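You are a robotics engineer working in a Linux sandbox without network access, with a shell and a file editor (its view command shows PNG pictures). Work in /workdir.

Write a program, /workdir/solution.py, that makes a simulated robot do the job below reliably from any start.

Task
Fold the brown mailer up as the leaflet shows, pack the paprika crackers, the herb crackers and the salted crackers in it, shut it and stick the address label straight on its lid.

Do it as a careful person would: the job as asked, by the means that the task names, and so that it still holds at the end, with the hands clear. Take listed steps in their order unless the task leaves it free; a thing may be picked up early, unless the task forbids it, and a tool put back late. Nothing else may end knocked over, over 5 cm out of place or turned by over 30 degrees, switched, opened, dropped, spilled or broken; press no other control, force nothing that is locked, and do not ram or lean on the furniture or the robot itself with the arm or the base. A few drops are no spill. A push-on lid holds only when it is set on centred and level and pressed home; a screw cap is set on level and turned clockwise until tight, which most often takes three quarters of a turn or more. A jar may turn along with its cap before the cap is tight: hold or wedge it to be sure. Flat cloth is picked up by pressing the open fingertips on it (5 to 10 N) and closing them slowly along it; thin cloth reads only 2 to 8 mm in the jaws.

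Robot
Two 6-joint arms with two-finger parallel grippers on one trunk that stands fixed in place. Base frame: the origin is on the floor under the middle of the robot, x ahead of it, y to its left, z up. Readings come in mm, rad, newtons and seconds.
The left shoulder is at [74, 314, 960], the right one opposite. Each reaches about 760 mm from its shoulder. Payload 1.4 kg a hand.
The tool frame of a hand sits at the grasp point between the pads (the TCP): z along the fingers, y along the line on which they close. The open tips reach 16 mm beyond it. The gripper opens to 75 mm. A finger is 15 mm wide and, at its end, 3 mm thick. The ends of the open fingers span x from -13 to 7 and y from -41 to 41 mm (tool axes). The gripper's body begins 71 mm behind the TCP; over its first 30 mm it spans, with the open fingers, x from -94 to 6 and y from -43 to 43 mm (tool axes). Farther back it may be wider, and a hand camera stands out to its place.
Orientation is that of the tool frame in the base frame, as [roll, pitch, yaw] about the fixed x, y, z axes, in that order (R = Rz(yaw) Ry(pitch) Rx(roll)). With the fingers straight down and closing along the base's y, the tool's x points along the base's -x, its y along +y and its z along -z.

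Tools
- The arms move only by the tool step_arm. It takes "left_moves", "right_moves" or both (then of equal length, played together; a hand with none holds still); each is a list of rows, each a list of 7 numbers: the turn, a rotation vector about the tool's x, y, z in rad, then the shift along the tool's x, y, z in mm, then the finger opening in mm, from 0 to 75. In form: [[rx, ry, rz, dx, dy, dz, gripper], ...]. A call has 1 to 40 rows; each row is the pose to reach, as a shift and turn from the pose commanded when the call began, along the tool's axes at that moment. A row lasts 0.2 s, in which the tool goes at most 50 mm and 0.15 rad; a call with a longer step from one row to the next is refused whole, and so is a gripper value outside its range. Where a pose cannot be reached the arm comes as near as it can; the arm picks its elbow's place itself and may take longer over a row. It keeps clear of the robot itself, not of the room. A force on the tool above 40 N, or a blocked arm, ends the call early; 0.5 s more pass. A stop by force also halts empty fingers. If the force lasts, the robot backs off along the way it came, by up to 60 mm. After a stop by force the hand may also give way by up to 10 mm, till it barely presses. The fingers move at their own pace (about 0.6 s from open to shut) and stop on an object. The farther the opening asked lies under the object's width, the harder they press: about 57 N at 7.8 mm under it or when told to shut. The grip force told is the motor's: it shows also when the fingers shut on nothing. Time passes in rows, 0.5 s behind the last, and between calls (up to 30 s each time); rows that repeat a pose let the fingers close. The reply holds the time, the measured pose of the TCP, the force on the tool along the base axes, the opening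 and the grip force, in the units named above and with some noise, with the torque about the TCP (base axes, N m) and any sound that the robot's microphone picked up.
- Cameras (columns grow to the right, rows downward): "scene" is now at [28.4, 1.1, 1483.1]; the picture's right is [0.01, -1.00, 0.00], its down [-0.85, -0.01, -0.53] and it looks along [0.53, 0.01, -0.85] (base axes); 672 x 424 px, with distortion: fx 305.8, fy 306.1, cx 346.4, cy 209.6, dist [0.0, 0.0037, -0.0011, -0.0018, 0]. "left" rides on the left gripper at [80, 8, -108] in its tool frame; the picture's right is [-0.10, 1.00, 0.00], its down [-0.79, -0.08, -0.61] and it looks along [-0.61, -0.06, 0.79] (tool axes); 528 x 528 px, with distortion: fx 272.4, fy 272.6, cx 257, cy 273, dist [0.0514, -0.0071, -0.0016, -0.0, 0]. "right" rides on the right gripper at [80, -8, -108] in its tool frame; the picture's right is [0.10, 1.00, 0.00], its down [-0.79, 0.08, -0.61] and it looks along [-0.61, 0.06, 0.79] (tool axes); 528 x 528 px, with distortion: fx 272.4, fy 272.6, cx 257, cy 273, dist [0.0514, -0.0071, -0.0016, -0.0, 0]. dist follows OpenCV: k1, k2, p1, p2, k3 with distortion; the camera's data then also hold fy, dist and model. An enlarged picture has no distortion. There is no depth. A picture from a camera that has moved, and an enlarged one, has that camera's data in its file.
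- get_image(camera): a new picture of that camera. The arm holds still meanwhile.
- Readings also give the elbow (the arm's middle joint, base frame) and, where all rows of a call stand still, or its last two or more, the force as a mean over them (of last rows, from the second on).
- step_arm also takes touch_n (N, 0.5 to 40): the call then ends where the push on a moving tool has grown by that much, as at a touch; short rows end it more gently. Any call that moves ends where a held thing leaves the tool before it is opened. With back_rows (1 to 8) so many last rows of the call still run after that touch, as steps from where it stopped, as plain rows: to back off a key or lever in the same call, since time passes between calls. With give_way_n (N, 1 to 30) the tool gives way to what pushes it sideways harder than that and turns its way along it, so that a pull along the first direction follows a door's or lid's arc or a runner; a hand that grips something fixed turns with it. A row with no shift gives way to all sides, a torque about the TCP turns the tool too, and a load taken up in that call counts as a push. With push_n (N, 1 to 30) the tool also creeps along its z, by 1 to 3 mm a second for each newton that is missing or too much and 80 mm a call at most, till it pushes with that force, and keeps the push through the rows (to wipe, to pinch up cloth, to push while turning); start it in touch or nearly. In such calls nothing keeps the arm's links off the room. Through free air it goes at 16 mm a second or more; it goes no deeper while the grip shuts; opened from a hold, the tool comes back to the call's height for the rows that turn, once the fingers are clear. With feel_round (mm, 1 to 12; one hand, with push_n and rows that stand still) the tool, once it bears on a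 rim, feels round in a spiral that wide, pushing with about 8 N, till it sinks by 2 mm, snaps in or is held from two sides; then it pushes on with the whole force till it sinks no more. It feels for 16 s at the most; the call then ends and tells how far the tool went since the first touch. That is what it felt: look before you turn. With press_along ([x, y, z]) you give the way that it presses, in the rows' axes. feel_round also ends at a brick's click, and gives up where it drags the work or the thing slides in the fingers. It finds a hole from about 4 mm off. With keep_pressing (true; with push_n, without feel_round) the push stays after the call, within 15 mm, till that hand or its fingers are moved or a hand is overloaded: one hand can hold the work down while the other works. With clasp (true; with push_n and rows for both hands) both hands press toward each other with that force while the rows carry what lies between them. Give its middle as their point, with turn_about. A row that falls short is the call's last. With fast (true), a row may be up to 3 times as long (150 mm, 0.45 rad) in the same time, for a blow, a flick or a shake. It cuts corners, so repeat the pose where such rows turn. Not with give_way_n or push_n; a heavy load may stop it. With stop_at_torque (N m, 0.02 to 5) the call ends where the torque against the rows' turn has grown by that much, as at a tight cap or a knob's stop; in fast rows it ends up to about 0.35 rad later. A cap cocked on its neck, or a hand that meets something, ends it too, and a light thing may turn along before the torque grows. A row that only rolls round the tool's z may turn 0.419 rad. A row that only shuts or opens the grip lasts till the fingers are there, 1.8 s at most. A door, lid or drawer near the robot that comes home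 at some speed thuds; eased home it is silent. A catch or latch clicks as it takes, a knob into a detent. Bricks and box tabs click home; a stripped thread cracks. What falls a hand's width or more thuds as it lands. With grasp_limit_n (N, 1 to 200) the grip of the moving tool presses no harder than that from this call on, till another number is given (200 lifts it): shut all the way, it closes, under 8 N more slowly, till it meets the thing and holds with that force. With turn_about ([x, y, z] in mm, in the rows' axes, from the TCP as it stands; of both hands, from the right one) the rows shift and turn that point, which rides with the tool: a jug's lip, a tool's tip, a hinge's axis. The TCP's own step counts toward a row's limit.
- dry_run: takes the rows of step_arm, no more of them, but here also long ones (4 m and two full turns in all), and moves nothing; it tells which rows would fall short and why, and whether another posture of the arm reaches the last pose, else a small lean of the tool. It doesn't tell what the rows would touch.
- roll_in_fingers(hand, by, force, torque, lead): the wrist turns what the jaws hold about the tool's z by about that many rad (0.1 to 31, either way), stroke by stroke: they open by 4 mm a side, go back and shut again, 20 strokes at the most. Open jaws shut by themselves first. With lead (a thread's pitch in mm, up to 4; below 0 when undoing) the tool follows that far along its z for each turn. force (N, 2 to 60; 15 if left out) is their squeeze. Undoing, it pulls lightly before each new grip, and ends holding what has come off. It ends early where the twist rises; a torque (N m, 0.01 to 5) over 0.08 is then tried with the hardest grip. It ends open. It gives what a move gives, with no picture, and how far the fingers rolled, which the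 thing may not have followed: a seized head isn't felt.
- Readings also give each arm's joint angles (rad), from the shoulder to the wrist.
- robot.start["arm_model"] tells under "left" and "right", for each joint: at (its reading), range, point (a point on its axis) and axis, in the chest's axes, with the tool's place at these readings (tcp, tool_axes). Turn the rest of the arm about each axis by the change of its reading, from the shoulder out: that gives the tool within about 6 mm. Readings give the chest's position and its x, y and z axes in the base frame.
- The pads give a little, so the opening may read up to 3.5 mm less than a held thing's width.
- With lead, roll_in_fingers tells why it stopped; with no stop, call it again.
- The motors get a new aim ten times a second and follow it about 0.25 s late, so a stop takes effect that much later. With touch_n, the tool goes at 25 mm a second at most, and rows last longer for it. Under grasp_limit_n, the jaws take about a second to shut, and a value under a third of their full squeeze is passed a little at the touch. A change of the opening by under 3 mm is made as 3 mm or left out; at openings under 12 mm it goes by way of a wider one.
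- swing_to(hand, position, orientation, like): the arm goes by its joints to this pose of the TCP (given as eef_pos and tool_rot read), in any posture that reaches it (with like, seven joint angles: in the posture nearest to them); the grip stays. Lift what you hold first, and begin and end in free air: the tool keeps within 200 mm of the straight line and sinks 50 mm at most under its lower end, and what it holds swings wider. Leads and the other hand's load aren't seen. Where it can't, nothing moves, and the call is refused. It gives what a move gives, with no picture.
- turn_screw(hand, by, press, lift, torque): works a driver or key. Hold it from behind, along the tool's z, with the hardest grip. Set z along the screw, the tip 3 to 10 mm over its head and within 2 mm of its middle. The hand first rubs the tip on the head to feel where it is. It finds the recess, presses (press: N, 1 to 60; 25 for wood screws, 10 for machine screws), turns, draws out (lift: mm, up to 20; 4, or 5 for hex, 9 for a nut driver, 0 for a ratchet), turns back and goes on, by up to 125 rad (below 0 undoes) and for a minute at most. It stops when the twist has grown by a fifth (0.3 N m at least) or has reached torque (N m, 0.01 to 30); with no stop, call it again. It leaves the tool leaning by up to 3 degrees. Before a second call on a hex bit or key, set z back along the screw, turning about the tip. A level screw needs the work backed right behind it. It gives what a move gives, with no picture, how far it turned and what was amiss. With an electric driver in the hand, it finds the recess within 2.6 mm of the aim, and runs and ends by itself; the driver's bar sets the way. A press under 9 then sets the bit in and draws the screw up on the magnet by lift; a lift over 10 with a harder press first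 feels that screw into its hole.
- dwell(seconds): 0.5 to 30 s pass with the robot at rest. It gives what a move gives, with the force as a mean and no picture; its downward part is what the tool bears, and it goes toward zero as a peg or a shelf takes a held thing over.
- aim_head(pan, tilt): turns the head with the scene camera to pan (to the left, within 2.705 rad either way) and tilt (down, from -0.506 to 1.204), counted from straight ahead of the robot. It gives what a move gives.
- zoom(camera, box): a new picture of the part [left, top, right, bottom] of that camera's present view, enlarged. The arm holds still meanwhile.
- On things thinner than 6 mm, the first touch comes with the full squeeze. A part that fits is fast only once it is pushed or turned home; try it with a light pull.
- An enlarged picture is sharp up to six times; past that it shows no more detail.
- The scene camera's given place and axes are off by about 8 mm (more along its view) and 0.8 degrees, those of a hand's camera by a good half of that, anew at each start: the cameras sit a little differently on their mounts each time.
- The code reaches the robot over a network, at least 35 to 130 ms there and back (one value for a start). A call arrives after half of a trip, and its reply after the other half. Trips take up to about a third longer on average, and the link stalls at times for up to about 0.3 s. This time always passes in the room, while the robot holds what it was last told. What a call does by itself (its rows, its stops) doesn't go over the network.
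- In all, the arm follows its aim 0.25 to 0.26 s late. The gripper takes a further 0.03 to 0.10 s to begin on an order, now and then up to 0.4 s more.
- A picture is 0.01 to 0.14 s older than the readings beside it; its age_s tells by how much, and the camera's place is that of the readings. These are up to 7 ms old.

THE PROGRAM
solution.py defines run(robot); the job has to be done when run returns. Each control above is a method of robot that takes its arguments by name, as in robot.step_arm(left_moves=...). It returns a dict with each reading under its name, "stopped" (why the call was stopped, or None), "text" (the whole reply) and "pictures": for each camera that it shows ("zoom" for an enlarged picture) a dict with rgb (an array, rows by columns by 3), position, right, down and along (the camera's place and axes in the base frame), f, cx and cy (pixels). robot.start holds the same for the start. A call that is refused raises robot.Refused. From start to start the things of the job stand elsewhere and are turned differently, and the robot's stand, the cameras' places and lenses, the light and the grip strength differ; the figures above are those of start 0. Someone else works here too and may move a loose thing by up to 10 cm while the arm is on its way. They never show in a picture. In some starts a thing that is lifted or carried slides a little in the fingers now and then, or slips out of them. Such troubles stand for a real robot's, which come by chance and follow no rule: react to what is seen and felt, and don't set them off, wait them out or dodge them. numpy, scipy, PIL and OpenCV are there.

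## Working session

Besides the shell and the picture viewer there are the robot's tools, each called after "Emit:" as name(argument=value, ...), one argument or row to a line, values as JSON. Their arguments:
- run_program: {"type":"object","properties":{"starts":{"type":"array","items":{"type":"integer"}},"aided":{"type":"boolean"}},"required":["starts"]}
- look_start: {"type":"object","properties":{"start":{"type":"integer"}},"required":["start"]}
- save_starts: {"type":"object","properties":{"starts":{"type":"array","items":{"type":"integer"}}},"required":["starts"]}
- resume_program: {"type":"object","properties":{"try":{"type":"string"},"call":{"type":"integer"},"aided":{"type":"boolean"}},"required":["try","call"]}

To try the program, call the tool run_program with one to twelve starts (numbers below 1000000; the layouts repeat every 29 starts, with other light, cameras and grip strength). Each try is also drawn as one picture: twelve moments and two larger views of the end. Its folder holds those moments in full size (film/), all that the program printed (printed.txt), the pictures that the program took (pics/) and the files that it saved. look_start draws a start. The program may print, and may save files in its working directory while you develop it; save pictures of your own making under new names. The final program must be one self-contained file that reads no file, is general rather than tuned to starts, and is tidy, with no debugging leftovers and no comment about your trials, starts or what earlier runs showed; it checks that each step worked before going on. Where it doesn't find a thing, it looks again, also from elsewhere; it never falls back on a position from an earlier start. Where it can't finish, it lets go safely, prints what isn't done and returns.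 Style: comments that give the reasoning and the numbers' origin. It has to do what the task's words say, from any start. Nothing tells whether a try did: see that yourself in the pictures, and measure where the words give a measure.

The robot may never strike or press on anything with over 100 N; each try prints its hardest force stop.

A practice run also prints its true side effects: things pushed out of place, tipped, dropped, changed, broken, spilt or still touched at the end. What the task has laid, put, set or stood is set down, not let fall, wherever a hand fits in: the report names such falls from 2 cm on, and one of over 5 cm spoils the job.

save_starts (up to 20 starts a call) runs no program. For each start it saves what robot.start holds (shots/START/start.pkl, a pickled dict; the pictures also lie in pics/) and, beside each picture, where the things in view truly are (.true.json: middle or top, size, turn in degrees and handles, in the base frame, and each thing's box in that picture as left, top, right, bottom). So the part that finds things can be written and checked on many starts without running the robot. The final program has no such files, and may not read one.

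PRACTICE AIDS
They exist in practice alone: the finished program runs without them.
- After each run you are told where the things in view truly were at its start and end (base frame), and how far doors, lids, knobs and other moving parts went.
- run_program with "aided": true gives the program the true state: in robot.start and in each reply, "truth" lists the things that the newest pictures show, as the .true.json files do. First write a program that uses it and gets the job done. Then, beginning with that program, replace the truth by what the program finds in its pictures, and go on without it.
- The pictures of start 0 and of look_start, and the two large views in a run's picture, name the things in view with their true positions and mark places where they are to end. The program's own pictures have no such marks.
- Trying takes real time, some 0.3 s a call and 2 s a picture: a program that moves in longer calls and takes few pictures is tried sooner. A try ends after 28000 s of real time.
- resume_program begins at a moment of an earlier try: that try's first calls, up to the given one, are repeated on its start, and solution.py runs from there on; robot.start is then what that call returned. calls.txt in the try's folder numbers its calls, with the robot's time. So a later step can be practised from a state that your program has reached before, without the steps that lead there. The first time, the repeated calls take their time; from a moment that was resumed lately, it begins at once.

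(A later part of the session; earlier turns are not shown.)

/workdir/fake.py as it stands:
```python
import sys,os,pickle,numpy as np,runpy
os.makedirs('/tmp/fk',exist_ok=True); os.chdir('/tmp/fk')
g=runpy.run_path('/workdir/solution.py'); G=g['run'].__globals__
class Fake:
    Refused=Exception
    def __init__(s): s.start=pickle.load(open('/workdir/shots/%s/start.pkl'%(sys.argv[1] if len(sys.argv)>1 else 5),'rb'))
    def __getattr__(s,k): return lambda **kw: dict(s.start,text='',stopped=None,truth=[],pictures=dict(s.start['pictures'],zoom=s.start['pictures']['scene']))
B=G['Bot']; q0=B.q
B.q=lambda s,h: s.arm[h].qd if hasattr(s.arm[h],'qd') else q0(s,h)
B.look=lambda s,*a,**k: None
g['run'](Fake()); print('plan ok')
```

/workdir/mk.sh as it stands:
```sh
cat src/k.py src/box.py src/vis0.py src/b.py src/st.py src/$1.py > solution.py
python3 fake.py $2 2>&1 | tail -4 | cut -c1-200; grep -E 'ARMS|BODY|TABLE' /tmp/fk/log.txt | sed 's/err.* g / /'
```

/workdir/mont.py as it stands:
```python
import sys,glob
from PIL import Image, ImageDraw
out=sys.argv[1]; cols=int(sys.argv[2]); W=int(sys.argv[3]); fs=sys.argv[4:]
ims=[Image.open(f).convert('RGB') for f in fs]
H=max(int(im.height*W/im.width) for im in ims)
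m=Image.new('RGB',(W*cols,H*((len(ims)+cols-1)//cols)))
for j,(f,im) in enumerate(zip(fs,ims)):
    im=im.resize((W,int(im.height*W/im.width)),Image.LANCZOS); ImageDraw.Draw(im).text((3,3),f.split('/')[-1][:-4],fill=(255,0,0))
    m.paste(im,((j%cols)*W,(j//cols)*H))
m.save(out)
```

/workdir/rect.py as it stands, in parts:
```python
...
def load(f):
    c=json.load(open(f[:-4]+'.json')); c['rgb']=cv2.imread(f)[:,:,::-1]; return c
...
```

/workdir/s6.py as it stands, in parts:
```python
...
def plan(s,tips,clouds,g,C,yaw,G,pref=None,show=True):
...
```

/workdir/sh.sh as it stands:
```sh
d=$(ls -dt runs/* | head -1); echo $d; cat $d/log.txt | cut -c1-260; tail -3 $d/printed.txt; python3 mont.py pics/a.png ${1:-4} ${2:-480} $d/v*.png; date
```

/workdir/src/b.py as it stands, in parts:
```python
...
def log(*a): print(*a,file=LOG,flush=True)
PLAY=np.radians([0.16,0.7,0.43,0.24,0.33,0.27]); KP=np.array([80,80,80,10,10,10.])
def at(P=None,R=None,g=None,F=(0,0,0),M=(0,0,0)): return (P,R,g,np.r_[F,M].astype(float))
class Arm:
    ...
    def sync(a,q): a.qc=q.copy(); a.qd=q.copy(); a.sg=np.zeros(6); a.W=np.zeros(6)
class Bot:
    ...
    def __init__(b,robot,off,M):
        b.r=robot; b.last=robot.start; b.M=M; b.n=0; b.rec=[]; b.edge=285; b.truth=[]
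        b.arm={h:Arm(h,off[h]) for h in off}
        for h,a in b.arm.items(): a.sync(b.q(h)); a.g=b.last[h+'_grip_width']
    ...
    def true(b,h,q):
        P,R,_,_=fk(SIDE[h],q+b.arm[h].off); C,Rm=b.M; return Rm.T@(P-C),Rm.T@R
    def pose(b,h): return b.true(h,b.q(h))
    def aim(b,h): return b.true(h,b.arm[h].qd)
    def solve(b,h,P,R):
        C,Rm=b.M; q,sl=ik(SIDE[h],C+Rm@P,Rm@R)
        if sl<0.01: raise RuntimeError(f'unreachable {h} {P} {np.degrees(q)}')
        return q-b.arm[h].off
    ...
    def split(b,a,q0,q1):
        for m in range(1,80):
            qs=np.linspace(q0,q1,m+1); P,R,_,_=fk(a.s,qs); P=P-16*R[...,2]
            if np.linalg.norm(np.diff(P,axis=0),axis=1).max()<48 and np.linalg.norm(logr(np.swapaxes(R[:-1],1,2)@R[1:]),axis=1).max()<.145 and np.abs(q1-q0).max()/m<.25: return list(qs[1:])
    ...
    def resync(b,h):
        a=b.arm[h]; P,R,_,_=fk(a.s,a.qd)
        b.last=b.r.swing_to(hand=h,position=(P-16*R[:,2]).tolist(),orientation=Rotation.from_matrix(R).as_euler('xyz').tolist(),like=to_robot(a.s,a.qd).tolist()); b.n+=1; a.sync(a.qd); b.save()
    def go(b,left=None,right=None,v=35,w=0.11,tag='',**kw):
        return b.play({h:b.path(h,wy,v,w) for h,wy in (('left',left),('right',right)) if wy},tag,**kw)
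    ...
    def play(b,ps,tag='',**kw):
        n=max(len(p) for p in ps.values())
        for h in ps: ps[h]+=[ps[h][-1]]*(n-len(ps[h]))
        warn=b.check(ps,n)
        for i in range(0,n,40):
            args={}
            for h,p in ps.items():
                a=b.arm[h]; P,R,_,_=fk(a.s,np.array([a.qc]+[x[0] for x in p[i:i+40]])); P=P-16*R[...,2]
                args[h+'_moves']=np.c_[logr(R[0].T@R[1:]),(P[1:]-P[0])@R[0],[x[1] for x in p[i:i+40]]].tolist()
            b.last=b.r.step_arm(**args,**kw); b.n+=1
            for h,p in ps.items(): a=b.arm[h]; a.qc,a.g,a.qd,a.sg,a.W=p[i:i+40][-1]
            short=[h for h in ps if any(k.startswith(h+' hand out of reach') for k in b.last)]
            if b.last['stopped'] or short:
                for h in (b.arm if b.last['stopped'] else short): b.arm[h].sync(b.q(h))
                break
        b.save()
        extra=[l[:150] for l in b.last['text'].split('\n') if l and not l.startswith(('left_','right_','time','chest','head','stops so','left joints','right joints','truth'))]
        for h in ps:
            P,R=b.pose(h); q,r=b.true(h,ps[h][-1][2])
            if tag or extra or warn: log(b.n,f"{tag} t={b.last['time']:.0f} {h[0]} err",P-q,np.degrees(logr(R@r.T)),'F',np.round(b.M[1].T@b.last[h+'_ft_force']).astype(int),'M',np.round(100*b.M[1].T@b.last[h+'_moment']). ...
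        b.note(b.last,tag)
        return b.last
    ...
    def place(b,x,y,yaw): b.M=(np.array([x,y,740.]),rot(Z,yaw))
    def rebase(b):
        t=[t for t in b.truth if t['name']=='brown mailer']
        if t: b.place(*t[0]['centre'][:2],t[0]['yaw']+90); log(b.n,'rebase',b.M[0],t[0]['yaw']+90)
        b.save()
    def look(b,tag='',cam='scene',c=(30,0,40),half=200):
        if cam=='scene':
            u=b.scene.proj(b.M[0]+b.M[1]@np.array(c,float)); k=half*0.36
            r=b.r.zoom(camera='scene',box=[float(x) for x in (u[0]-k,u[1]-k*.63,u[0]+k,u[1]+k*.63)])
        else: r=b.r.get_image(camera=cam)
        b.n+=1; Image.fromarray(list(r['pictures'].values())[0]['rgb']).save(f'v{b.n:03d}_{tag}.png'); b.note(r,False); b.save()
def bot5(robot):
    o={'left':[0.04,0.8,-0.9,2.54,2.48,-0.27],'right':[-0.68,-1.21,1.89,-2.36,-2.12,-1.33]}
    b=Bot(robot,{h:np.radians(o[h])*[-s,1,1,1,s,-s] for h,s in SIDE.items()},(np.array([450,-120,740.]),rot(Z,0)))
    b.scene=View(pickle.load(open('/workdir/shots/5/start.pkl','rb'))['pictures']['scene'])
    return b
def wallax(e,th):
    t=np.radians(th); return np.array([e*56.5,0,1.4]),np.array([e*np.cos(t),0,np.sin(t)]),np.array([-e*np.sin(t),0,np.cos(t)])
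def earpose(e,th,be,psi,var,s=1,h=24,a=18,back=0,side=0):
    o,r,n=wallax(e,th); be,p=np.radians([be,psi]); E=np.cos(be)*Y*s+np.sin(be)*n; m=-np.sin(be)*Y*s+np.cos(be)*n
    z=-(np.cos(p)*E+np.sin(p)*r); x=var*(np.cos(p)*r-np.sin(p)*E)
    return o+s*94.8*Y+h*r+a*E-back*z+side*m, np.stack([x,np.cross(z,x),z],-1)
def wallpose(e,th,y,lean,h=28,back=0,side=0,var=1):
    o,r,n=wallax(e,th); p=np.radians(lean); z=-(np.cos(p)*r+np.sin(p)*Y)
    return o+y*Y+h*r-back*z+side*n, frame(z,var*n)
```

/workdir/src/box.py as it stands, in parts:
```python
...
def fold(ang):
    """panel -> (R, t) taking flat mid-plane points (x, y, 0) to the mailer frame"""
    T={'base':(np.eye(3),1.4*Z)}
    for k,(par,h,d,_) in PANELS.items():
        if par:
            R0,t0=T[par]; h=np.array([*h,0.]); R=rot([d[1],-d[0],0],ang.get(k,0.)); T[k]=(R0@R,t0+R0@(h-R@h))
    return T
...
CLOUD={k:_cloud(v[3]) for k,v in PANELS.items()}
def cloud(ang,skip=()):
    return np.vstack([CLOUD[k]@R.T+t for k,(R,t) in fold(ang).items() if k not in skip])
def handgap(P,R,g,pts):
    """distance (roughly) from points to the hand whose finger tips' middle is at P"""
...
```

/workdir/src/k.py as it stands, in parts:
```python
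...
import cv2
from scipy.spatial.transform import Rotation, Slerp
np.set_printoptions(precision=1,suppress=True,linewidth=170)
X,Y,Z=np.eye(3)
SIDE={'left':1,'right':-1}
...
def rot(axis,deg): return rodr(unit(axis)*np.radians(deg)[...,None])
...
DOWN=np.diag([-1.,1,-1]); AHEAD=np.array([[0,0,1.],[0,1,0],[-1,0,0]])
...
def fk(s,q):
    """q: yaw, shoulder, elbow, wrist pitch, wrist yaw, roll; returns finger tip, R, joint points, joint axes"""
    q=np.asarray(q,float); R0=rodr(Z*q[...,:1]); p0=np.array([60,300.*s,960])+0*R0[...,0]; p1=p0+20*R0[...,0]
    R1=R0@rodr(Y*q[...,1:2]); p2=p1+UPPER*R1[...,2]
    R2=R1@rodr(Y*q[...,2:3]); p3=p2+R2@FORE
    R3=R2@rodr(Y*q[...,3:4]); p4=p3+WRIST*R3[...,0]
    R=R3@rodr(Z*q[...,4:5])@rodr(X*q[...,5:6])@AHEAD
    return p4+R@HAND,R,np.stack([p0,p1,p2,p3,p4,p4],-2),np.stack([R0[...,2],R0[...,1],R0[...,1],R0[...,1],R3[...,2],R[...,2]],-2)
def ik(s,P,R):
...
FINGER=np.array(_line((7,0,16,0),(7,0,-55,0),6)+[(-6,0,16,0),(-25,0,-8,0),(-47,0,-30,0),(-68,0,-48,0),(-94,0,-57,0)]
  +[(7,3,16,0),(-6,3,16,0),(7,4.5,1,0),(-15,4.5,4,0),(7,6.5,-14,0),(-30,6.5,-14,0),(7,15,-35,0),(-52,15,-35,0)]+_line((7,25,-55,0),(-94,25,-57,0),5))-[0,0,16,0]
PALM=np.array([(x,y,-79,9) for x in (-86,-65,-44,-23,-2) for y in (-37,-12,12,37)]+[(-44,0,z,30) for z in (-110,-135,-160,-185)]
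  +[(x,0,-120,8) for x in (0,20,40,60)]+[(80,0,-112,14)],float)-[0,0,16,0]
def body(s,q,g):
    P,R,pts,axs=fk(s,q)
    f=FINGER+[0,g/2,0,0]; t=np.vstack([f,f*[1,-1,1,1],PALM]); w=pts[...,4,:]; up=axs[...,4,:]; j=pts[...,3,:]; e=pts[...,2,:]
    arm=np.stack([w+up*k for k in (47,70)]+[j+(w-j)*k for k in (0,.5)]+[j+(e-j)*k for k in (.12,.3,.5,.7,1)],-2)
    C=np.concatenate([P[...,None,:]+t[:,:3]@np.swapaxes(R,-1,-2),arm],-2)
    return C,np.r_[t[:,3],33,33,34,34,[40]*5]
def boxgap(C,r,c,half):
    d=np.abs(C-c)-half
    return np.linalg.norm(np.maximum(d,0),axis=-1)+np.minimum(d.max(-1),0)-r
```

```bash
cd /workdir && bash sh.sh 4 480 | grep -v ^route
```

```text
runs/039_start5
        box [ 1 -3  3] yaw -1 tilt 1 bw=62 fw=84 lbe=79 lfe=78 low=1 rfe=-5 rwt=1
92 roll t=156 r err [-1.6 -2.8 -2.3] [-1.   0.3  0.2] F [0 0 0] M [-13  -3  -5] g 2.3
        box [-1 -2 22] yaw 1 tilt 8 bw=62 fw=84 lbe=79 lfe=78 low=1 rfe=-5 row=2 rwt=3
94 under t=162 l err [ 1.7 -1.2  2. ] [-0.3 -0.4 -0. ] F [-1  1  0] M [ 4 -3  2] g 0.0
        box [-1 -2 22] yaw 1 tilt 8 bw=62 fw=84 lbe=79 lfe=78 low=1 rfe=-5 row=2 rwt=3
95 35 t=163 l err [ 0.5  0.1 -1.7] [ 0.1 -0.1  0.2] F [ 0  1 -1] M [-1 -2 -7] g 0.0
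95 35 t=163 r err [-4.2 -1.6 -3.1] [-0.3  0.9 -0.2] F [ 0 -1  2] M [40 -5 -3] g 2.3
        box [-3  0  2] yaw 0 tilt 0 fw=85 lbe=79 lfe=78 liw=8 low=30 lwt=8 rfe=-5 row=1 rwt=1
96 90 t=165 l err [ 0.6  1.1 -0.9] [ 0.  -0.1  0.5] F [-2  2  1] M [ 3 -5 -3] g 0.0
        box [-3  0  2] yaw 0 tilt 0 fw=85 lbe=88 lfe=89 liw=6 low=87 lwt=7 rfe=-5 row=1 rwt=1
97 back t=168 l err [ 1.1 -2.1  2.1] [-0.3 -0.5 -0.1] F [0 0 0] M [ 2 -4  4] g 0.0
        box [-3  0  2] yaw 0 tilt 0 bw=62 fw=85 liw=1 low=40 lwt=1 rbe=-1 rfe=-5 riw=1 row=1 rwt=1
98 drop wall t=170 r err [-1.1 -0.3  0.7] [-0.4  0.1  0. ] F [ 0  0 -1] M [-1 -4 -5] g 30.3
        box [-3  0  1] yaw 0 tilt 0 fw=80 lbe=79 lfe=78 liw=1 low=40 lwt=1 rfe=-5 row=1 rwt=1
102 take wall t=180 l err [ 2.  -2.3  3.6] [-0.7 -0.6  0.2] F [-1  0  0] M [-1 -1 -7] g 2.5
        box [  7 -47   3] yaw 0 tilt 1 bw=61 fw=80 lbe=79 lfe=77 liw=1 low=40 lwt=1 rfe=-5 riw=1
106 top t=192 r err [ 0.  -0.9 -2.4] [0.  0.7 0. ] F [-1  0  1] M [3 2 1] g 0.0
        box [ 11 -47   1] yaw 1 tilt 0 bw=42 fw=84 lbe=79 lfe=77 liw=1 low=38 lwt=1 rbe=-2 rfe=-5
107 away t=194 r err [-0.  -0.9 -0.6] [-0.7  0.2 -0. ] F [-1  0 -1] M [-6 -2  1] g 0.0
        box [ 11 -47   1] yaw 1 tilt 0 fw=84 lfe=77 liw=1 low=38 lwt=1 rbe=-2 rfe=-5 riw=1 rwt=1
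110 top t=208 r err [-15.3 -11.5   0.3] [-2.2  5.  -0.8] F [-2 -5  4] M [ -7 -21 -24] g 0.0
        box [ 37 -25   2] yaw 6 tilt 0 bw=46 fw=82 lbe=79 lfe=77 liw=1 low=38 lwt=1 rfe=1 rwt=1
111 away t=210 r err [ 0.3  0.7 -0.9] [-0.5  0.1 -0. ] F [0 0 0] M [1 0 0] g 0.0
        box [ 18 -40   1] yaw 2 tilt 0 fw=83 lbe=78 lfe=77 liw=1 low=38 lwt=1 rfe=1 riw=1 rwt=1
112 drop wall t=212 l err [ 2.1 -1.9  1.5] [-0.4 -0.5 -0.2] F [ 0 -1 -1] M [ 1 -1  3] g 29.5
        box [ 18 -40   1] yaw 2 tilt 0 fw=80 lfe=77 liw=1 low=38 lwt=1 rbe=-1 rfe=1 riw=1 rwt=1
114 rebase [ 403. -150.  740.] 2.0
117 bars t=220 r err [-14.9 -13.7 -27.3] [-5.4  3.1  0.9] F [0 1 0] M [3 1 0] g 15.3
        box [0 0 1] yaw 2 tilt 0 bw=48 fw=80 liw=1 rbe=-1 rfe=1 riw=1 rlw=1 rwt=1
118 rebase [ 403. -150.  740.] 2.0
121 90 t=226 l err [0.6 1.6 0.4] [ 0.1 -0.3  0.2] F [-1  1  0] M [-3 -1 -3] g 56.3
        box [ -1 -21   5] yaw 6 tilt 3 fw=77 lbe=80 lfe=86 liw=3 low=76 lwt=3 rbe=-1 rfe=1 row=1 rwt=1
122 60 t=228 l err [ 0.  -3.   6.8] [-1.1 -0.2 -0.3] F [-3  2  4] M [-8 -1 -5] g 56.3
        box [ -1 -21   1] yaw 6 tilt 0 fw=77 lbe=98 lfe=108 liw=13 low=94 lwt=19 rbe=-1 rfe=1 row=2 rwt=1
123 flat t=230 l err [  0.8 -10.1  16.5] [-2.6 -0.2 -0.5] F [-1  2  6] M [-21   4  -2] g 56.4
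        box [ -1 -21   1] yaw 6 tilt 0 fw=77 lbe=108 lfe=110 liw=15 low=94 lwt=53 rbe=-1 rfe=1 row=2 rwt=1
125 down t=232 l err [  5.3 -26.8  32.1] [-6.2 -2.  -0.6] F [-2  2  8] M [-17   3  -4] g 36.7
        box [  2 -18   1] yaw 6 tilt 0 fw=74 lbe=117 lfe=139 liw=25 low=100 lwt=50 rbe=-1 rfe=1 row=1 rwt=1
127 close t=234 l err [  8.2 -32.7  33.9] [-7.1 -3.  -0.6] F [-1 -3  9] M [-5  2  2] g 17.0
        box [  3 -19   1] yaw 5 tilt 0 fw=69 lbe=116 lfe=125 liw=24 low=100 lwt=49 rbe=-1 rfe=1 rwt=1
129 squeeze t=236 l err [  9.8 -34.3  36.7] [-7.6 -3.3 -0.7] F [ 0 -1  6] M [-8  4  1] g 0.0
        box [  4 -17   1] yaw 5 tilt 0 fw=68 lbe=110 lfe=113 liw=22 low=97 lwt=51 rbe=-1 rfe=1 rwt=1
131 off t=238 l err [ 1.  -0.7  5.3] [-1.  0.  0.] F [-1  2  0] M [-3 -3  1] g 35.0
        box [  2 -22   1] yaw 6 tilt 0 fw=68 lbe=86 lfe=87 liw=12 low=84 lwt=32 rbe=-1 rfe=1 rwt=1
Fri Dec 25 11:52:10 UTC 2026
```

View /workdir/pics/a.png

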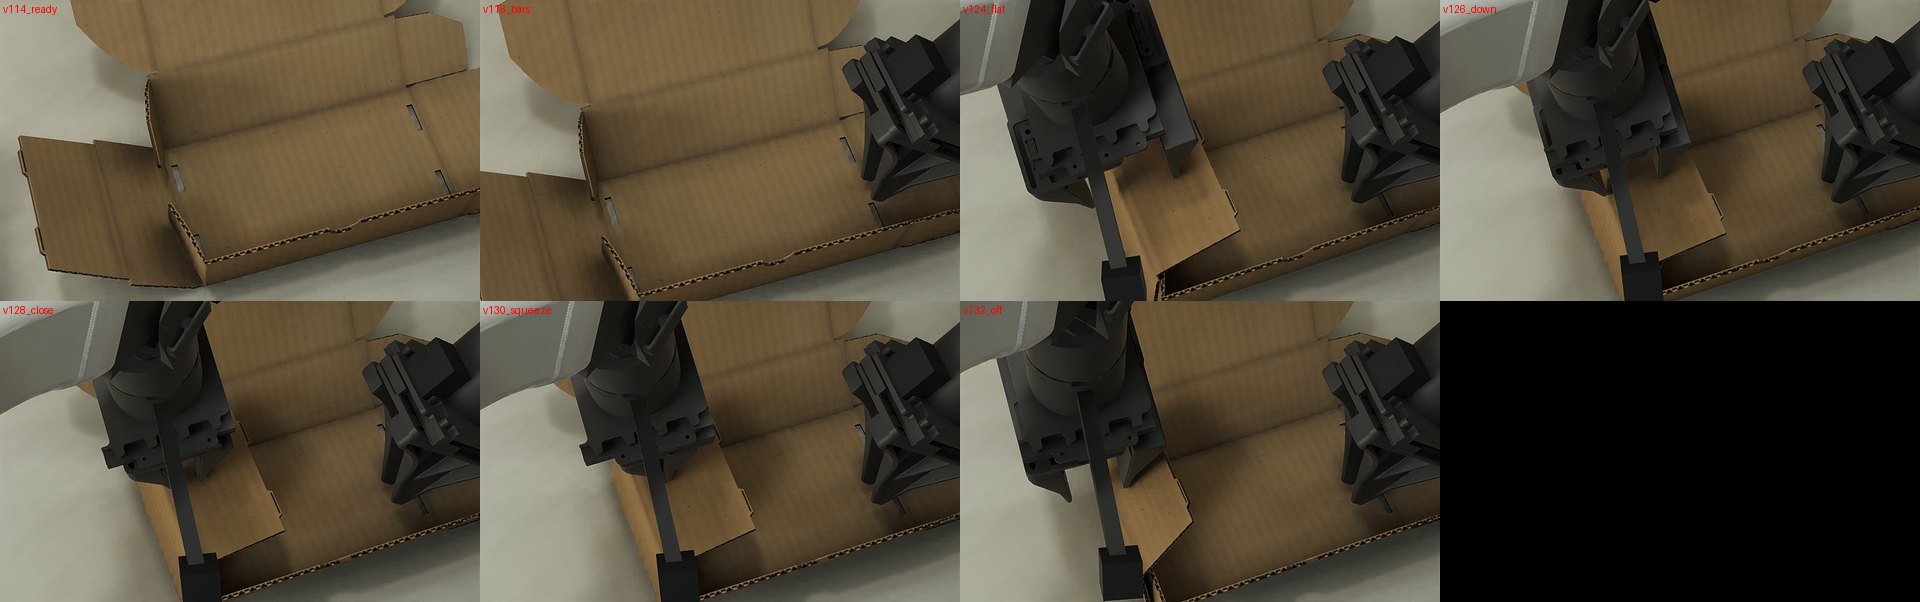

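```bash
cd /workdir && python3 -c "import black" ; python3 -c "import autopep8"; python3 -c "import yapf"; python3 - <<'E'
import json,glob
for s in range(15):
    T={}
    for f in glob.glob(f'shots/{s}/pics/*.true.json'):
        d=json.load(open(f)); d=d if isinstance(d,list) else d.get('things',d)
        for t in d: T[t['name']]=t
    if s==5:
        for k,t in T.items():
            if 'mailer ' not in k: print(t)
E
```

```text
{'name': 'brown mailer', 'centre': [450.0, -120.0, 741.0], 'size': [196.0, 113.0, 3.0], 'yaw': -90.0, 'tilt': 0, 'foot_top_z': [740.0, 743.0], 'box': [-16, 307, 2, 327]}
{'name': 'paprika crackers', 'centre': [415.0, 313.0, 753.0], 'size': [74.0, 42.0, 18.0], 'yaw': -174.0, 'tilt': 0, 'foot_top_z': [744.0, 762.0], 'box': [152, 242, 198, 289]}
{'name': 'herb crackers', 'centre': [419.0, 238.0, 753.0], 'size': [74.0, 42.0, 18.0], 'yaw': 179.0, 'tilt': 0, 'foot_top_z': [744.0, 762.0], 'box': [103, 250, 148, 298]}
{'name': 'salted crackers', 'centre': [422.0, 163.0, 753.0], 'size': [74.0, 42.0, 18.0], 'yaw': -175.0, 'tilt': 0, 'foot_top_z': [744.0, 762.0], 'box': [51, 256, 108, 304]}
{'name': 'address label', 'centre': [442.0, -450.0, 815.0], 'size': [60.0, 80.0, 0.0], 'yaw': -90.0, 'tilt': 0, 'foot_top_z': [814.0, 816.0]}Traceback (most recent call last):
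  File "<string>", line 1, in <module>
    import black
ModuleNotFoundError: No module named 'black'
Traceback (most recent call last):
  File "<string>", line 1, in <module>
    import autopep8
ModuleNotFoundError: No module named 'autopep8'
Traceback (most recent call last):
  File "<string>", line 1, in <module>
    import yapf
ModuleNotFoundError: No module named 'yapf'
```

```bash
cd /workdir && cp src/st.py src/st_old.py && cat > src/plan.py <<'E'
def ori(az,tilt,spin): return rot(Z,az)@rot(Y,tilt)@rot(Z,spin-az)@DOWN
def moved(w,R,o=0*Z,t=0): return (o+R@(w[0]-o)+t,R@w[1],*w[2:])
def other(h): return 'left' if h=='right' else 'right'
G=np.array([(a,t,sp) for t in (0,20,35,45,55) for a in (range(-180,180,20) if t else [0]) for sp in range(-180,180,20)],float)
RG=ori(*G.T)
NF=len(FINGER); KEY=np.r_[0,5,10,20,23,NF+np.array([0,5,10,20,23]),2*NF:2*NF+len(PALM)+9]
def roomgap(b,s,q,g):
    B,r=body(s,q,g); tips=np.minimum(np.linalg.norm(B-B[...,:1,:],axis=-1),np.linalg.norm(B-B[...,NF,None,:],axis=-1))<35
    c=np.minimum(np.where(tips,99,boxgap(B,r,[b.edge+400,0,700],[400,900,43])),boxgap(B,r,[0,0,500],[162,400,360]))
    for C,R,half in b.things.values(): c=np.minimum(c,boxgap((B-C)@R,r,0,half))
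    return c.min(-1),B,r
def armgap(b,h,B,r,w=None):
    o=b.arm[other(h)]; C,rc=body(o.s,(o.qd+o.off) if w is None else w,o.g)
    return (np.linalg.norm(B[...,KEY,None,:]-C[...,None,KEY,:],axis=-1)-r[KEY,None]-rc[KEY]).min((-1,-2))-10
def gap(b,h,q,g,pts):
    s=SIDE[h]; c,B,r=roomgap(b,s,q,g); P,R,_,_=fk(s,q); pts=pts@b.M[1].T+b.M[0]; d=np.linalg.norm(B[...,-9:,None,:]-pts[::5],axis=-1).min(-1)-r[-9:]
    return np.min([c,armgap(b,h,B,r),handgap(P,R,g,pts),d.min(-1)],0)
def reach(b,h,P,R): return ik(SIDE[h],P@b.M[1].T+b.M[0],b.M[1]@R)
def route(b,h,stations,Rs=RG,names=G,pref=0,want=12):
    turn=np.degrees(np.arccos(np.clip((Rs.reshape(-1,9)@Rs.reshape(-1,9).T-1)/2,-1,1))); turn=(turn**2/100+turn/10).astype(np.float32); cl=[]
    for P,g,pts in stations:
        q,sl=reach(b,h,np.broadcast_to(P(Rs) if callable(P) else P,(len(Rs),3)),Rs); ok=sl>.12; c=np.full(len(Rs),-50.); c[ok]=gap(b,h,q[ok],g,pts); cl.append(c)
    cost=[np.maximum(0,want-c)**2+pref for c in cl]; tot=cost[0]; back=[]
    for c in cost[1:]: t=tot[:,None]+turn; back.append(t.argmin(0)); tot=t.min(0)+c
    i=[tot.argmin()]
    for k in back[::-1]: i.append(k[i[-1]])
    i=i[::-1]; log('route',int(tot.min()),*['/'.join('%d'%x for x in names[j])+':%d'%c[j] for j,c in zip(i,cl)])
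    return Rs[i]
def parkq(s): return ik(s,np.array([270,s*330,1010.]),rot(Y,-15)@DOWN)[0]
def move(b,h,w=None,tag=''):
    a=b.arm[h]; s=a.s; q0=a.qd+a.off; q1=parkq(s) if w is None else b.solve(h,np.asarray(w[0],float),w[1])+a.off; g=a.g if w is None or w[2] is None else w[2]
    N=[q0,q1,parkq(s)]
    for q in (q0,q1):
        P,R,_,_=fk(s,q); k,sl=ik(s,P+np.array([50*Z,-60*R[:,2],120*Z-30*R[:,2],60*Z+70*s*Y,90*Z-70*X,200*Z-60*X]),R); N+=list(k[sl>.05])
    N=np.array(N); i,j=np.triu_indices(len(N),1); t=np.linspace(0,1,14)[:,None]; Q=N[i,None]*(1-t)+N[j,None]*t
    L=np.linalg.norm(np.diff(fk(s,Q)[0],axis=1),axis=-1).sum(1)+60*np.abs(N[i]-N[j]).max(1); pts=cloud(b.ang)
    c=np.array([gap(b,h,x,max(g,a.g),pts) for x in Q]); D=np.zeros((len(N),len(N))); D[i,j]=20+L*(1+(np.maximum(0,25-c)**2).mean(1)/15+50*(c[:,1:-1].min(1)<3))
    pre=dijkstra(D,directed=False,indices=1,return_predecessors=True)[1]; k=0; rows=[]; qc=a.qc; q=a.qd; worst=99
    while k!=1:
        worst=min(worst,c[(i==min(k,pre[k]))&(j==max(k,pre[k]))][0,1:-1].min())
        k=pre[k]; sg=np.sign(N[k]-a.off-q); q=N[k]-a.off; rows+=[(x,a.g if pre[k]!=1 and k!=1 else g,x-PLAY*sg,sg,np.zeros(6)) for x in b.split(a,qc,q+PLAY*sg)]; qc=q+PLAY*sg
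    if worst<8: log('MOVE',h,tag,'gap %.0f'%worst)
    b.play({h:rows},tag)
    if getattr(a,'stale',False): b.resync(h); a.stale=False
def best_place(b,poses,ang,yaws,xs=range(320,481,20),dys=(-60,-40,-20,0,20,40,60),want=20,pairs=()):
    C=np.array([(x,b.M[0][1]+dy,a) for x in xs for dy in dys for a in yaws],float); O=np.c_[C[:,:2],0*C[:,0]+740]; Rz=rot(Z,C[:,2]); cost=np.linalg.norm(O-b.M[0],axis=1)*.05+.3*np.abs(C[:,2]-np.mean(yaws))
    Qs=[]
    for h,(P,R,g,_) in poses:
        q,sl=ik(SIDE[h],O+Rz@P,Rz@R); c,B,r=roomgap(b,SIDE[h],q,g); cost+=np.maximum(0,want-c)**2*.3+np.maximum(0,.3-sl)**2*3000+1e3*(sl<.05); Qs.append(B[:,KEY])
    for i,j in pairs: cost+=np.maximum(0,30-(np.linalg.norm(Qs[i][:,:,None]-Qs[j][:,None],axis=-1)-r[KEY,None]-r[KEY]).min((1,2)))**2*.3
    pts=O[:,None]+cloud(ang)[::2]@np.swapaxes(Rz,1,2)
    for c,R,half in b.things.values(): cost+=np.maximum(0,15-boxgap((pts-c)@R,0,0,half).min(1))**2*3
    front=O[:,0]-56.5*np.abs(Rz[:,0,0])-98*np.abs(Rz[:,0,1]); cost+=np.maximum(0,b.edge+5-front)**2
    k=cost.argmin(); log('place',C[k],int(cost[k])); return C[k]
def observe(b,**hint):
    b.look('obs'); b.rebase()
E
cat > src/st.py <<'E'
def both(f): return {h:f(s) for h,s in SIDE.items()}
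def push_out(b,to):
    R=rot(Y,-12)@DOWN; P=lambda s,x,z: np.array([x,s*188,z])
    for h,s in SIDE.items(): move(b,h,at(P(s,70,50),R,0))
    b.go(**both(lambda s:[at(P(s,70,12))]))
    b.go(**both(lambda s:[at(P(s,70,1)),at(F=[0,0,-2]),at(P(s,60,1),F=[-1.5,0,-2])]),v=3,tag='touch')
    b.place(*to)
    b.go(**both(lambda s:[at(P(s,60,1),R,F=[-1.5,0,-2])]*2),v=12,tag='push')
    b.go(**both(lambda s:[at(P(s,68,15)),at(P(s,75,60))]))
def press(P,F): return [at(P)]+[at(P,F=[0,0,-f]) for f in np.arange(2,F+1,2.5)]
def holdpose(h,th=85,g=0,y=45,lean=30,hh=30,F=(0,0,0),M=(0,0,0),**k):
    s=SIDE[h]; return at(*wallpose(-1,th,s*y,s*lean,h=hh,var=s,**k),g,F,M)
def front_wall(b,yR=-38,t=17):
    RL=rot(X,-35)@rot(Z,-90)@DOWN; H=np.array([18,68,3.])
    R=rot(Y,-t)@rot(X,28)@rot(Z,90)@DOWN; m=R[:,1]*np.sign(R[0,1]); dn=rot(Y,-t)@-Z
    def B(th,gap=0,f=0.,load=1):
        o,r,n=wallax(-1,th); return at(o+57.5*r-1.4*n+yR*Y+dn*17+m*(37.5-gap),R,75,load*n*3*min(th/12,1)-f*r)
    def A(th,load=1):
        o,r,n=wallax(-1,th); return at(o+40*r-1.4*n+yR*Y+m*37.5,R,75,load*4*n)
    move(b,'left',at(H+Z*50,RL,60)); move(b,'right',at(B(0,10)[0]+Z*50,R,75))
    b.go(left=[at(H+Z*10)],right=[B(0,10,0,0)])
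    b.go(left=press(H,14),v=3,tag='hold')
    b.go(right=[B(0,0,0,0),B(0,0,4.5,0)],v=4,tag='press')
    b.go(right=[B(th,0,4.5-th/20) for th in (6,15,30,45,60)],v=4,tag='lift')
    b.go(right=[A(th) for th in (75,90,105,120,135)],v=8,tag='crease')
    b.go(right=[A(th,0) for th in (120,105,90,78)],tag='back')
    b.go(right=[holdpose('right',82,g) for g in (30,0,0,0,0,0)],v=10,tag='shut')
    b.go(left=[at(H),at(H+[0,30,60])],v=15); b.ang['fw']=82
def carry(b,h,to):
    P,R=b.aim(h); b.place(*to); b.go(**{h:[at(P,R)]},v=15,w=.05,tag='carried')
def take_wall(b,h,**k):
    move(b,h,holdpose(h,80,36,back=50,**k)); b.go(**{h:[holdpose(h,80,36,**k)]+[holdpose(h,82,0,**k)]*5+[holdpose(h,85,**k)]},v=12,tag='take wall'); b.ang['fw']=85
def let_go(b,h,back=50,g=30):
    P,R=b.aim(h); b.go(**{h:[at(P,R,g)]*3+[at(P-back*R[:,2])]},v=20)
def crank_plan(b,e,psi,ths,var=-1,h=26,a=18):
    BE=np.arange(-40,61,5.); L=np.array([0,8,16,24.]); cost=[]
    for th in ths:
        PR=[earpose(e,th,be,psi,var,h=h,a=a) for be in BE]; P=np.array([p for p,_ in PR])[:,None]+L[:,None]*Z; R=np.array([r for _,r in PR])[:,None]
        q,sl=reach(b,'left',P,R); cost.append(np.abs(BE)[:,None]+L*(1 if th<115 else 10)+30*np.maximum(0,8-roomgap(b,1,q,3)[0])+3000*np.maximum(0,.1-sl))
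    S=np.array([(x,y) for x in BE for y in L]); T=((S[:,None]-S)**2).sum(-1)*.1; tot=cost[0].ravel(); back=[]
    for c in cost[1:]: t=tot[:,None]+T; back.append(t.argmin(0)); tot=t.min(0)+c.ravel()
    i=[tot.argmin()]
    for k in back[::-1]: i.append(k[i[-1]])
    log('plan',tot.min(),S[i[::-1]].T.tolist())
    return S[i[::-1]]
def back_wall(b,psi=25,roll=14,top=132):
    o=wallax(-1,0)[0]; piv=np.array([0,-222,0.]); up=lambda w,k: moved(w,rot(X,roll*k),piv)
    ep=lambda k,th,g,be=5,**kw: up(moved(at(*earpose(1,th,be,psi,-1,h=28,a=18,**kw),g),rot(Y,5*k),o),k)
    poses=[('right',up(holdpose('right',75),1)),('left',ep(1,5,40,back=60)),('right',holdpose('right')),('left',ep(0,45,0)),('left',ep(0,90,0,0)),('left',ep(0,top,0,-8))]
    carry(b,'right',best_place(b,poses,dict(fw=80),range(0,41,5),pairs=[(0,1),(2,3)]))
    H=at(*b.aim('right')); observe(b)
    H=at(*b.aim('right')); b.go(right=[up(moved(H,rot(Y,-7),o),1)],tag='roll')
    move(b,'left',ep(1,5,40,back=60)); b.go(left=[ep(1,5,40)],v=12,tag='fork'); b.look('fork',cam='left')
    b.go(left=[ep(1,5,0)]*5,tag='shut')
    b.go(left=[ep(k,45-40*k,0) for k in (.75,.5,.25,0)],right=[up(H,k) for k in (.75,.5,.25,0)],tag='down'); b.ang['bw']=45
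    let_go(b,'right'); move(b,'right')
    ths=np.r_[np.arange(45,top-5,10.),top]; S=crank_plan(b,1,psi,ths,h=28)
    def w(th,g=0,m=0.2,**k):
        be,lift=[np.interp(th,ths,S[:,i]) for i in (0,1)]; P,R=earpose(1,th,be,psi,-1,h=28,**k)
        return at(P+Z*lift,R,g,[0,0,-1.5*(lift<4)],[0,-m,0])
    b.go(left=[w(t) for t in ths[1:]],tag='crank'); b.look('top')
    b.go(left=[w(t,m=0) for t in np.linspace(top,75,6)[1:]],tag='back'); let_go(b,'left',70,26); b.ang['bw']=70
    move(b,'left'); observe(b)
def flap_in(b,h,name,r,a,top=155):
    s=SIDE[h]; flat=('base',)+tuple(n+k for n in 'lr' if b.ang.get(n+'ow',0)<10 for k in ('ow','wt','iw')); ang=dict(b.ang)
    def tip(be,off=5):
        R,t=fold({**ang,name:be})[name]; return R@[r,s*a,-off]+t
    def pts(be):
        A={**ang,name:be}; R,t=fold(A)[name]; return np.vstack([cloud(A,skip=(name,)+flat),(CLOUD[name]+[0,0,10])@R.T+t])
    BE=[0,25,50,75,100,120,140,top,130,100]
    st=[(tip(0,14)+[0,s*40,40],0,pts(0)),(tip(0,14),0,pts(0))]+[(tip(be),0,pts(be)) for be in BE]+[(tip(85,18),0,pts(80)),(tip(85,18)+[0,s*30,30],0,pts(80))]
    W=[at(x[0],R,0) for x,R in zip(st,route(b,h,st))]
    move(b,h,W[0]); b.go(**{h:W[1:2]},v=25); b.go(**{h:W[2:10]},v=12,tag='top'); b.go(**{h:W[10:]},v=20,tag='away'); b.ang[name]=80
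def arc(s,c,r,a,off=3,x=0):
    a=np.radians(a); return np.array([x,s*(c[0]+r*np.cos(a)+off*np.sin(a)),c[1]+r*np.sin(a)-off*np.cos(a)])
def ears(b,h,extra=()):
    s=SIDE[h]; o=other(h); take_wall(b,o)
    poses=[(o,holdpose(o))]+[(h,at([x,s*y,z],ori(s*az,t,s*sp),0)) for x,y,z,az,t,sp in ((80,173,60,80,40,10),(75,133,20,80,45,10),(35,70,25,135,55,25),(-70,133,20,120,55,-80),(-30,65,20,85,55,-90))]
    carry(b,o,best_place(b,poses+list(extra),b.ang,range(-30,31,10),pairs=[(0,3),(0,5)])); b.go(**{o:[at(F=[0,0,-3])]}); observe(b)
    for e in (1,-1): flap_in(b,h,h[0]+'fb'[e>0]+'e',e*74.5,133)
def under(s,y,z): return at([0,s*y,z],rot(X,-s*48)@rot(Y,-15)@DOWN,0)
def lift_flap(b,h,roll=9,piv=130,back=True):
    s=SIDE[h]; o=other(h); H=at(*b.aim(o)); A=lambda a,off=5: at(arc(s,(98.2,1.4),102,a,off))
    move(b,h,under(s,255,95)); b.go(**{o:[moved(H,rot(X,s*roll),np.array([0,-s*piv,0]))]},tag='roll')
    b.go(**{h:[under(s,240,50),under(s,200,14)]},v=20,tag='under')
    b.go(**{h:[A(a) for a in (15,25,35)],o:[H,at(F=[0,0,-3])]},v=20,tag='35')
    b.go(**{h:[A(a) for a in (45,60,75,90)]},v=15,tag='90')
    b.go(**{h:[A(a) for a in (75,60,45,35)]+[under(s,225,70)]},v=25,tag='back'); b.ang[h[0]+'ow']=40
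def barpose(s,th,f=0,up=0):
    o,r,n=wallax(1,th); p=o+45*r+45*n; return at([0,s*74,p[2]+up],rot(X,-s*48)@rot(Z,-s*90)@DOWN,max(2*p[0]-5,0),[0,0,-f])
def bars(b,h,F=10):
    s=SIDE[h]; move(b,h,barpose(s,55,0,45)); b.go(**{h:[barpose(s,55,0,8)]})
    b.go(**{h:[barpose(s,th,f) for th,f in ((55,0),(60,1),(65,2),(70,2.5),(75,3),(80,3.5),(85,4),(90,5),(92,F),(92,F))]},v=3,tag='bars'); b.look('bars')
def die(s,p,tilt,g=56,F=(0,0,0)):
    R=rot(X,-s*tilt)@rot(Y,-15)@DOWN; return at(p+R[:,1]*s*g/2,R,g,F)
def roll_over(b,h):
    s=SIDE[h]; P=lambda y,z: np.array([0,s*y,z]); A=lambda a,tilt,off=3: die(s,arc(s,(98.2,1.4),102,a,off),tilt)
    move(b,h,die(s,P(225,100),35)); b.go(**{h:[die(s,P(215,65),35),A(33,35)]},v=25)
    b.go(**{h:[A(a,35) for a in (50,62,75,90)]},v=15,tag='90')
    B=lambda a,tilt: die(s,arc(s,(96,60),45,90+a),tilt,F=-2.5*P(np.cos(np.radians(a)),np.sin(np.radians(a))))
    b.go(**{h:[B(a,35-a*.25) for a in (15,30,45,60)]},v=10,tag='60')
    b.go(**{h:[B(a,35-a*.25) for a in (75,90,100)]},v=8,tag='flat'); b.look('flat')
    K=lambda y,z,tilt,out=102: die(s,P(y,z),tilt,(out-y)/np.cos(np.radians(tilt)),(0,0,-2))
    b.go(**{h:[K(54,46,8,106),K(59,38,5,104),K(65,30,2)]},v=5,tag='down'); b.look('down')
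    b.go(**{h:[K(y,30,0) for y in (69,73,77,81,85)]},v=5,tag='close'); b.look('close')
    b.go(**{h:[at(P(95,30),g=0)]*5},tag='squeeze'); b.look('squeeze')
def first_side(b):
    ears(b,'right'); let_go(b,'left'); move(b,'left'); move(b,'right'); observe(b)
    ears(b,'left',[('left',under(1,240,50)),('left',under(1,200,14)),('right',barpose(-1,90)),('left',die(1,np.array([0,65,30]),0,37))])
    lift_flap(b,'left'); let_go(b,'right'); observe(b)
    bars(b,'right'); observe(b); roll_over(b,'left')
E
python3 - <<'E'
s=open('/workdir/src/b.py').read()
s=s.replace("b.truth=[]\n","b.truth=[]; b.ang={}\n",1)
s=s.replace("    return b\n","    b.things=dict(tray=(np.array([419,238,752.]),rot(Z,2),np.array([85,130,12])),feeder=(np.array([485,-450,777.]),rot(Z,0),np.array([59,60,38])),label=(np.array([442,-450,815.]),rot(Z,0),np.array([40,30,3])),leaflet=(np.array([860,-120,840.]),rot(Z,0),np.array([60,150,100]))); b.edge=280\n    return b\n")
s=s.replace("for h in (b.arm if b.last['stopped'] else short): b.arm[h].sync(b.q(h))","for h in (b.arm if b.last['stopped'] else short): b.arm[h].sync(b.q(h)); b.arm[h].stale=True")
s=s.replace("Image.fromarray(list","(tag!='obs') and Image.fromarray(list")
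open('/workdir/src/b.py','w').write(s)
s=open('/workdir/src/k.py').read().replace("import Rotation, Slerp","import Rotation\nfrom scipy.sparse.csgraph import dijkstra"); open('/workdir/src/k.py','w').write(s)
E
sed -i 's#src/b.py src/st.py#src/b.py src/plan.py src/st.py#; s/ARMS|BODY|TABLE/ARMS|BODY|TABLE|MOVE|place|plan/' mk.sh
cat > src/e14.py <<'E'
def run(robot):
    b=bot5(robot)
    push_out(b,(b.edge+94,-120,0)); observe(b)
    front_wall(b); back_wall(b); first_side(b)
E
time bash mk.sh e14; grep route /tmp/fk/log.txt
```

```text
plan ok
place [ 340. -180.    5.] 535
22 down t=0 l  75.0 TABLE 2@7/8
22 down t=0 r  75.0 TABLE 2@7/8
plan 246.54207155613364 [[10.0, 10.0, 10.0, 5.0, 0.0, -10.0, -15.0, -15.0, -15.0, -15.0], [0.0, 0.0, 8.0, 16.0, 24.0, 16.0, 8.0, 0.0, 0.0, 0.0]]
place [ 360. -140.    0.] 204
place [ 340. -160.    0.] 29
route 113 -60/20/-20:16 -60/35/-20:10 -60/35/-20:5 -80/45/0:7 -80/45/0:8 -100/55/0:10 -120/55/0:11 -140/45/0:11 -160/45/0:12 -160/45/0:10 -160/45/0:11 -160/45/0:11 -160/45/0:17 -160/45/0:44
route 24 -120/45/80:34 -120/45/80:19 -120/55/80:11 -120/55/80:10 -120/55/80:11 -100/55/80:10 -80/55/80:11 -80/55/80:11 -80/55/80:12 -80/55/80:10 -80/55/80:12 -80/55/80:11 -80/55/80:17 -80/45/80:40
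route 57 60/55/-60:30 60/55/-60:14 60/55/-60:8 80/55/-40:8 100/55/-40:10 100/55/-60:10 120/55/-60:10 120/55/-60:11 120/55/-60:10 120/55/-60:10 120/55/-60:11 120/55/-60:10 120/55/-60:15 120/55/-60:37
route 30 120/55/-80:23 120/55/-80:16 120/55/-80:11 120/55/-80:9 120/55/-80:10 100/55/-80:10 80/55/-80:11 80/55/-80:9 80/55/-80:11 80/55/-80:11 80/55/-80:10 80/55/-80:11 80/45/-80:18 80/45/-80:40
real	0m33.797s
user	0m32.977s
sys	0m1.125s
```

```bash
cd /workdir && sed -i "s/def back_wall(b,psi=25/def back_wall(b,psi=30/; s/h=28,a=18/h=30,a=20/; s/crank_plan(b,1,psi,ths,h=28)/crank_plan(b,1,psi,ths,h=30,a=20)/; s/psi,-1,h=28,\*\*k/psi,-1,h=30,a=20,**k/; s/ep(1,5,40/ep(1,0,56/g; s/ep(1,5,0)/ep(1,0,0)/; s/ep(k,45-40\*k,0)/ep(k,45-45*k,0,10-5*k)/" src/st.py && sed -i "s/('left',ep(0,45,0)),('left',ep(0,90,0,0)),('left',ep(0,top,0,-8))/('left',ep(0,45,0,15)),('left',moved(ep(0,90,0,0),np.eye(3),t=15*Z)),('left',moved(ep(0,top,0,-8),np.eye(3),t=10*Z))/" src/st.py && time bash mk.sh e14
```

```text
plan ok
place [ 380. -140.   15.] 265
plan 277.16309681048506 [[10.0, 10.0, 5.0, 0.0, -5.0, -15.0, -20.0, -20.0, -15.0, -15.0], [8.0, 8.0, 16.0, 24.0, 24.0, 16.0, 8.0, 0.0, 0.0, 0.0]]
place [480. -80. -30.] 169
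place [ 340. -140.    0.] 38
real	0m38.549s
user	0m32.515s
sys	0m1.145s
```

```bash
cd /workdir && python3 - <<'E'
s=open('/workdir/src/plan.py').read()
i=s.index('def best_place'); j=s.index('def observe')
s=s[:i]+'''def best_place(b,poses,ang,yaws,xs=range(320,481,20),dys=(-60,-40,-20,0,20,40,60),want=20,pairs=()):
    C=np.array([(x,b.M[0][1]+dy,a) for x in xs for dy in dys for a in yaws],float); O=np.c_[C[:,:2],0*C[:,0]+740]; Rz=rot(Z,C[:,2]); K={'way':np.linalg.norm(O-b.M[0],axis=1)*.05+.3*np.abs(C[:,2]-np.mean(yaws))}
    Qs=[]
    for k,(h,(P,R,g,_)) in enumerate(poses):
        q,sl=ik(SIDE[h],O+Rz@P,Rz@R); c,B,r=roomgap(b,SIDE[h],q,g,False); K['gap%d'%k]=np.maximum(0,want-c)**2*.3; K['ik%d'%k]=np.maximum(0,.3-sl)**2*3000+1e3*(sl<.05); Qs.append(B[:,KEY])
    for i,j in pairs: K['arms%d%d'%(i,j)]=np.maximum(0,25-(np.linalg.norm(Qs[i][:,:,None]-Qs[j][:,None],axis=-1)-r[KEY,None]-r[KEY]).min((1,2)))**2*.3
    pts=O[:,None]+cloud(ang)[::2]@np.swapaxes(Rz,1,2)
    for n,(c,R,half) in b.things.items(): K[n]=np.maximum(0,15-boxgap((pts-c)@R,0,0,half).min(1))**2*3
    front=O[:,0]-56.5*np.abs(Rz[:,0,0])-98*np.abs(Rz[:,0,1]); K['edge']=np.maximum(0,b.edge+5-front)**2
    k=sum(K.values()).argmin(); log('place',C[k],*['%s=%d'%(n,v[k]) for n,v in K.items() if v[k]>3]); return C[k]
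'''+s[j:]
s=s.replace("def roomgap(b,s,q,g):","def roomgap(b,s,q,g,table=True):").replace("np.where(tips,99,","np.where(tips|(not table),99,")
open('/workdir/src/plan.py','w').write(s)
E
time bash mk.sh e14
```

```text
plan ok
place [ 380. -140.   15.] ik0=88 ik1=24 gap3=18 gap4=85 gap5=45
plan 277.16309681048506 [[10.0, 10.0, 5.0, 0.0, -5.0, -15.0, -20.0, -20.0, -15.0, -15.0], [8.0, 8.0, 16.0, 24.0, 24.0, 16.0, 8.0, 0.0, 0.0, 0.0]]
place [480. -80. -30.] way=14 gap1=46 ik4=84
place [ 340. -140.    0.] way=7
real	0m38.391s
user	0m34.883s
sys	0m1.123s
```

```bash
cd /workdir && sed -i "s/xs=range(320,481,20)/xs=range(320,441,20)/" src/plan.py && bash mk.sh e14; grep route /tmp/fk/log.txt | cut -c1-250
```

```text
plan ok
place [ 380. -140.   15.] ik0=88 ik1=24 gap3=18 gap4=85 gap5=45
plan 277.16309681048506 [[10.0, 10.0, 5.0, 0.0, -5.0, -15.0, -20.0, -20.0, -15.0, -15.0], [8.0, 8.0, 16.0, 24.0, 24.0, 16.0, 8.0, 0.0, 0.0, 0.0]]
place [ 360. -140.    0.] gap1=60 ik1=31 gap2=67 ik4=13 ik5=5
place [ 340. -160.    0.]
route 113 -60/20/-20:16 -60/35/-20:10 -60/35/-20:5 -80/45/0:7 -80/45/0:8 -100/55/0:10 -120/55/0:11 -140/45/0:11 -160/45/0:12 -160/45/0:10 -160/45/0:11 -160/45/0:11 -160/45/0:17 -160/45/0:44
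route 24 -120/45/80:34 -120/45/80:19 -120/55/80:11 -120/55/80:10 -120/55/80:11 -100/55/80:10 -80/55/80:11 -80/55/80:11 -80/55/80:12 -80/55/80:10 -80/55/80:12 -80/55/80:11 -80/55/80:17 -80/45/80:40
route 57 60/55/-60:30 60/55/-60:14 60/55/-60:8 80/55/-40:8 100/55/-40:10 100/55/-60:10 120/55/-60:10 120/55/-60:11 120/55/-60:10 120/55/-60:10 120/55/-60:11 120/55/-60:10 120/55/-60:15 120/55/-60:37
route 30 120/55/-80:23 120/55/-80:16 120/55/-80:11 120/55/-80:9 120/55/-80:10 100/55/-80:10 80/55/-80:11 80/55/-80:9 80/55/-80:11 80/55/-80:11 80/55/-80:10 80/55/-80:11 80/45/-80:18 80/45/-80:40
```

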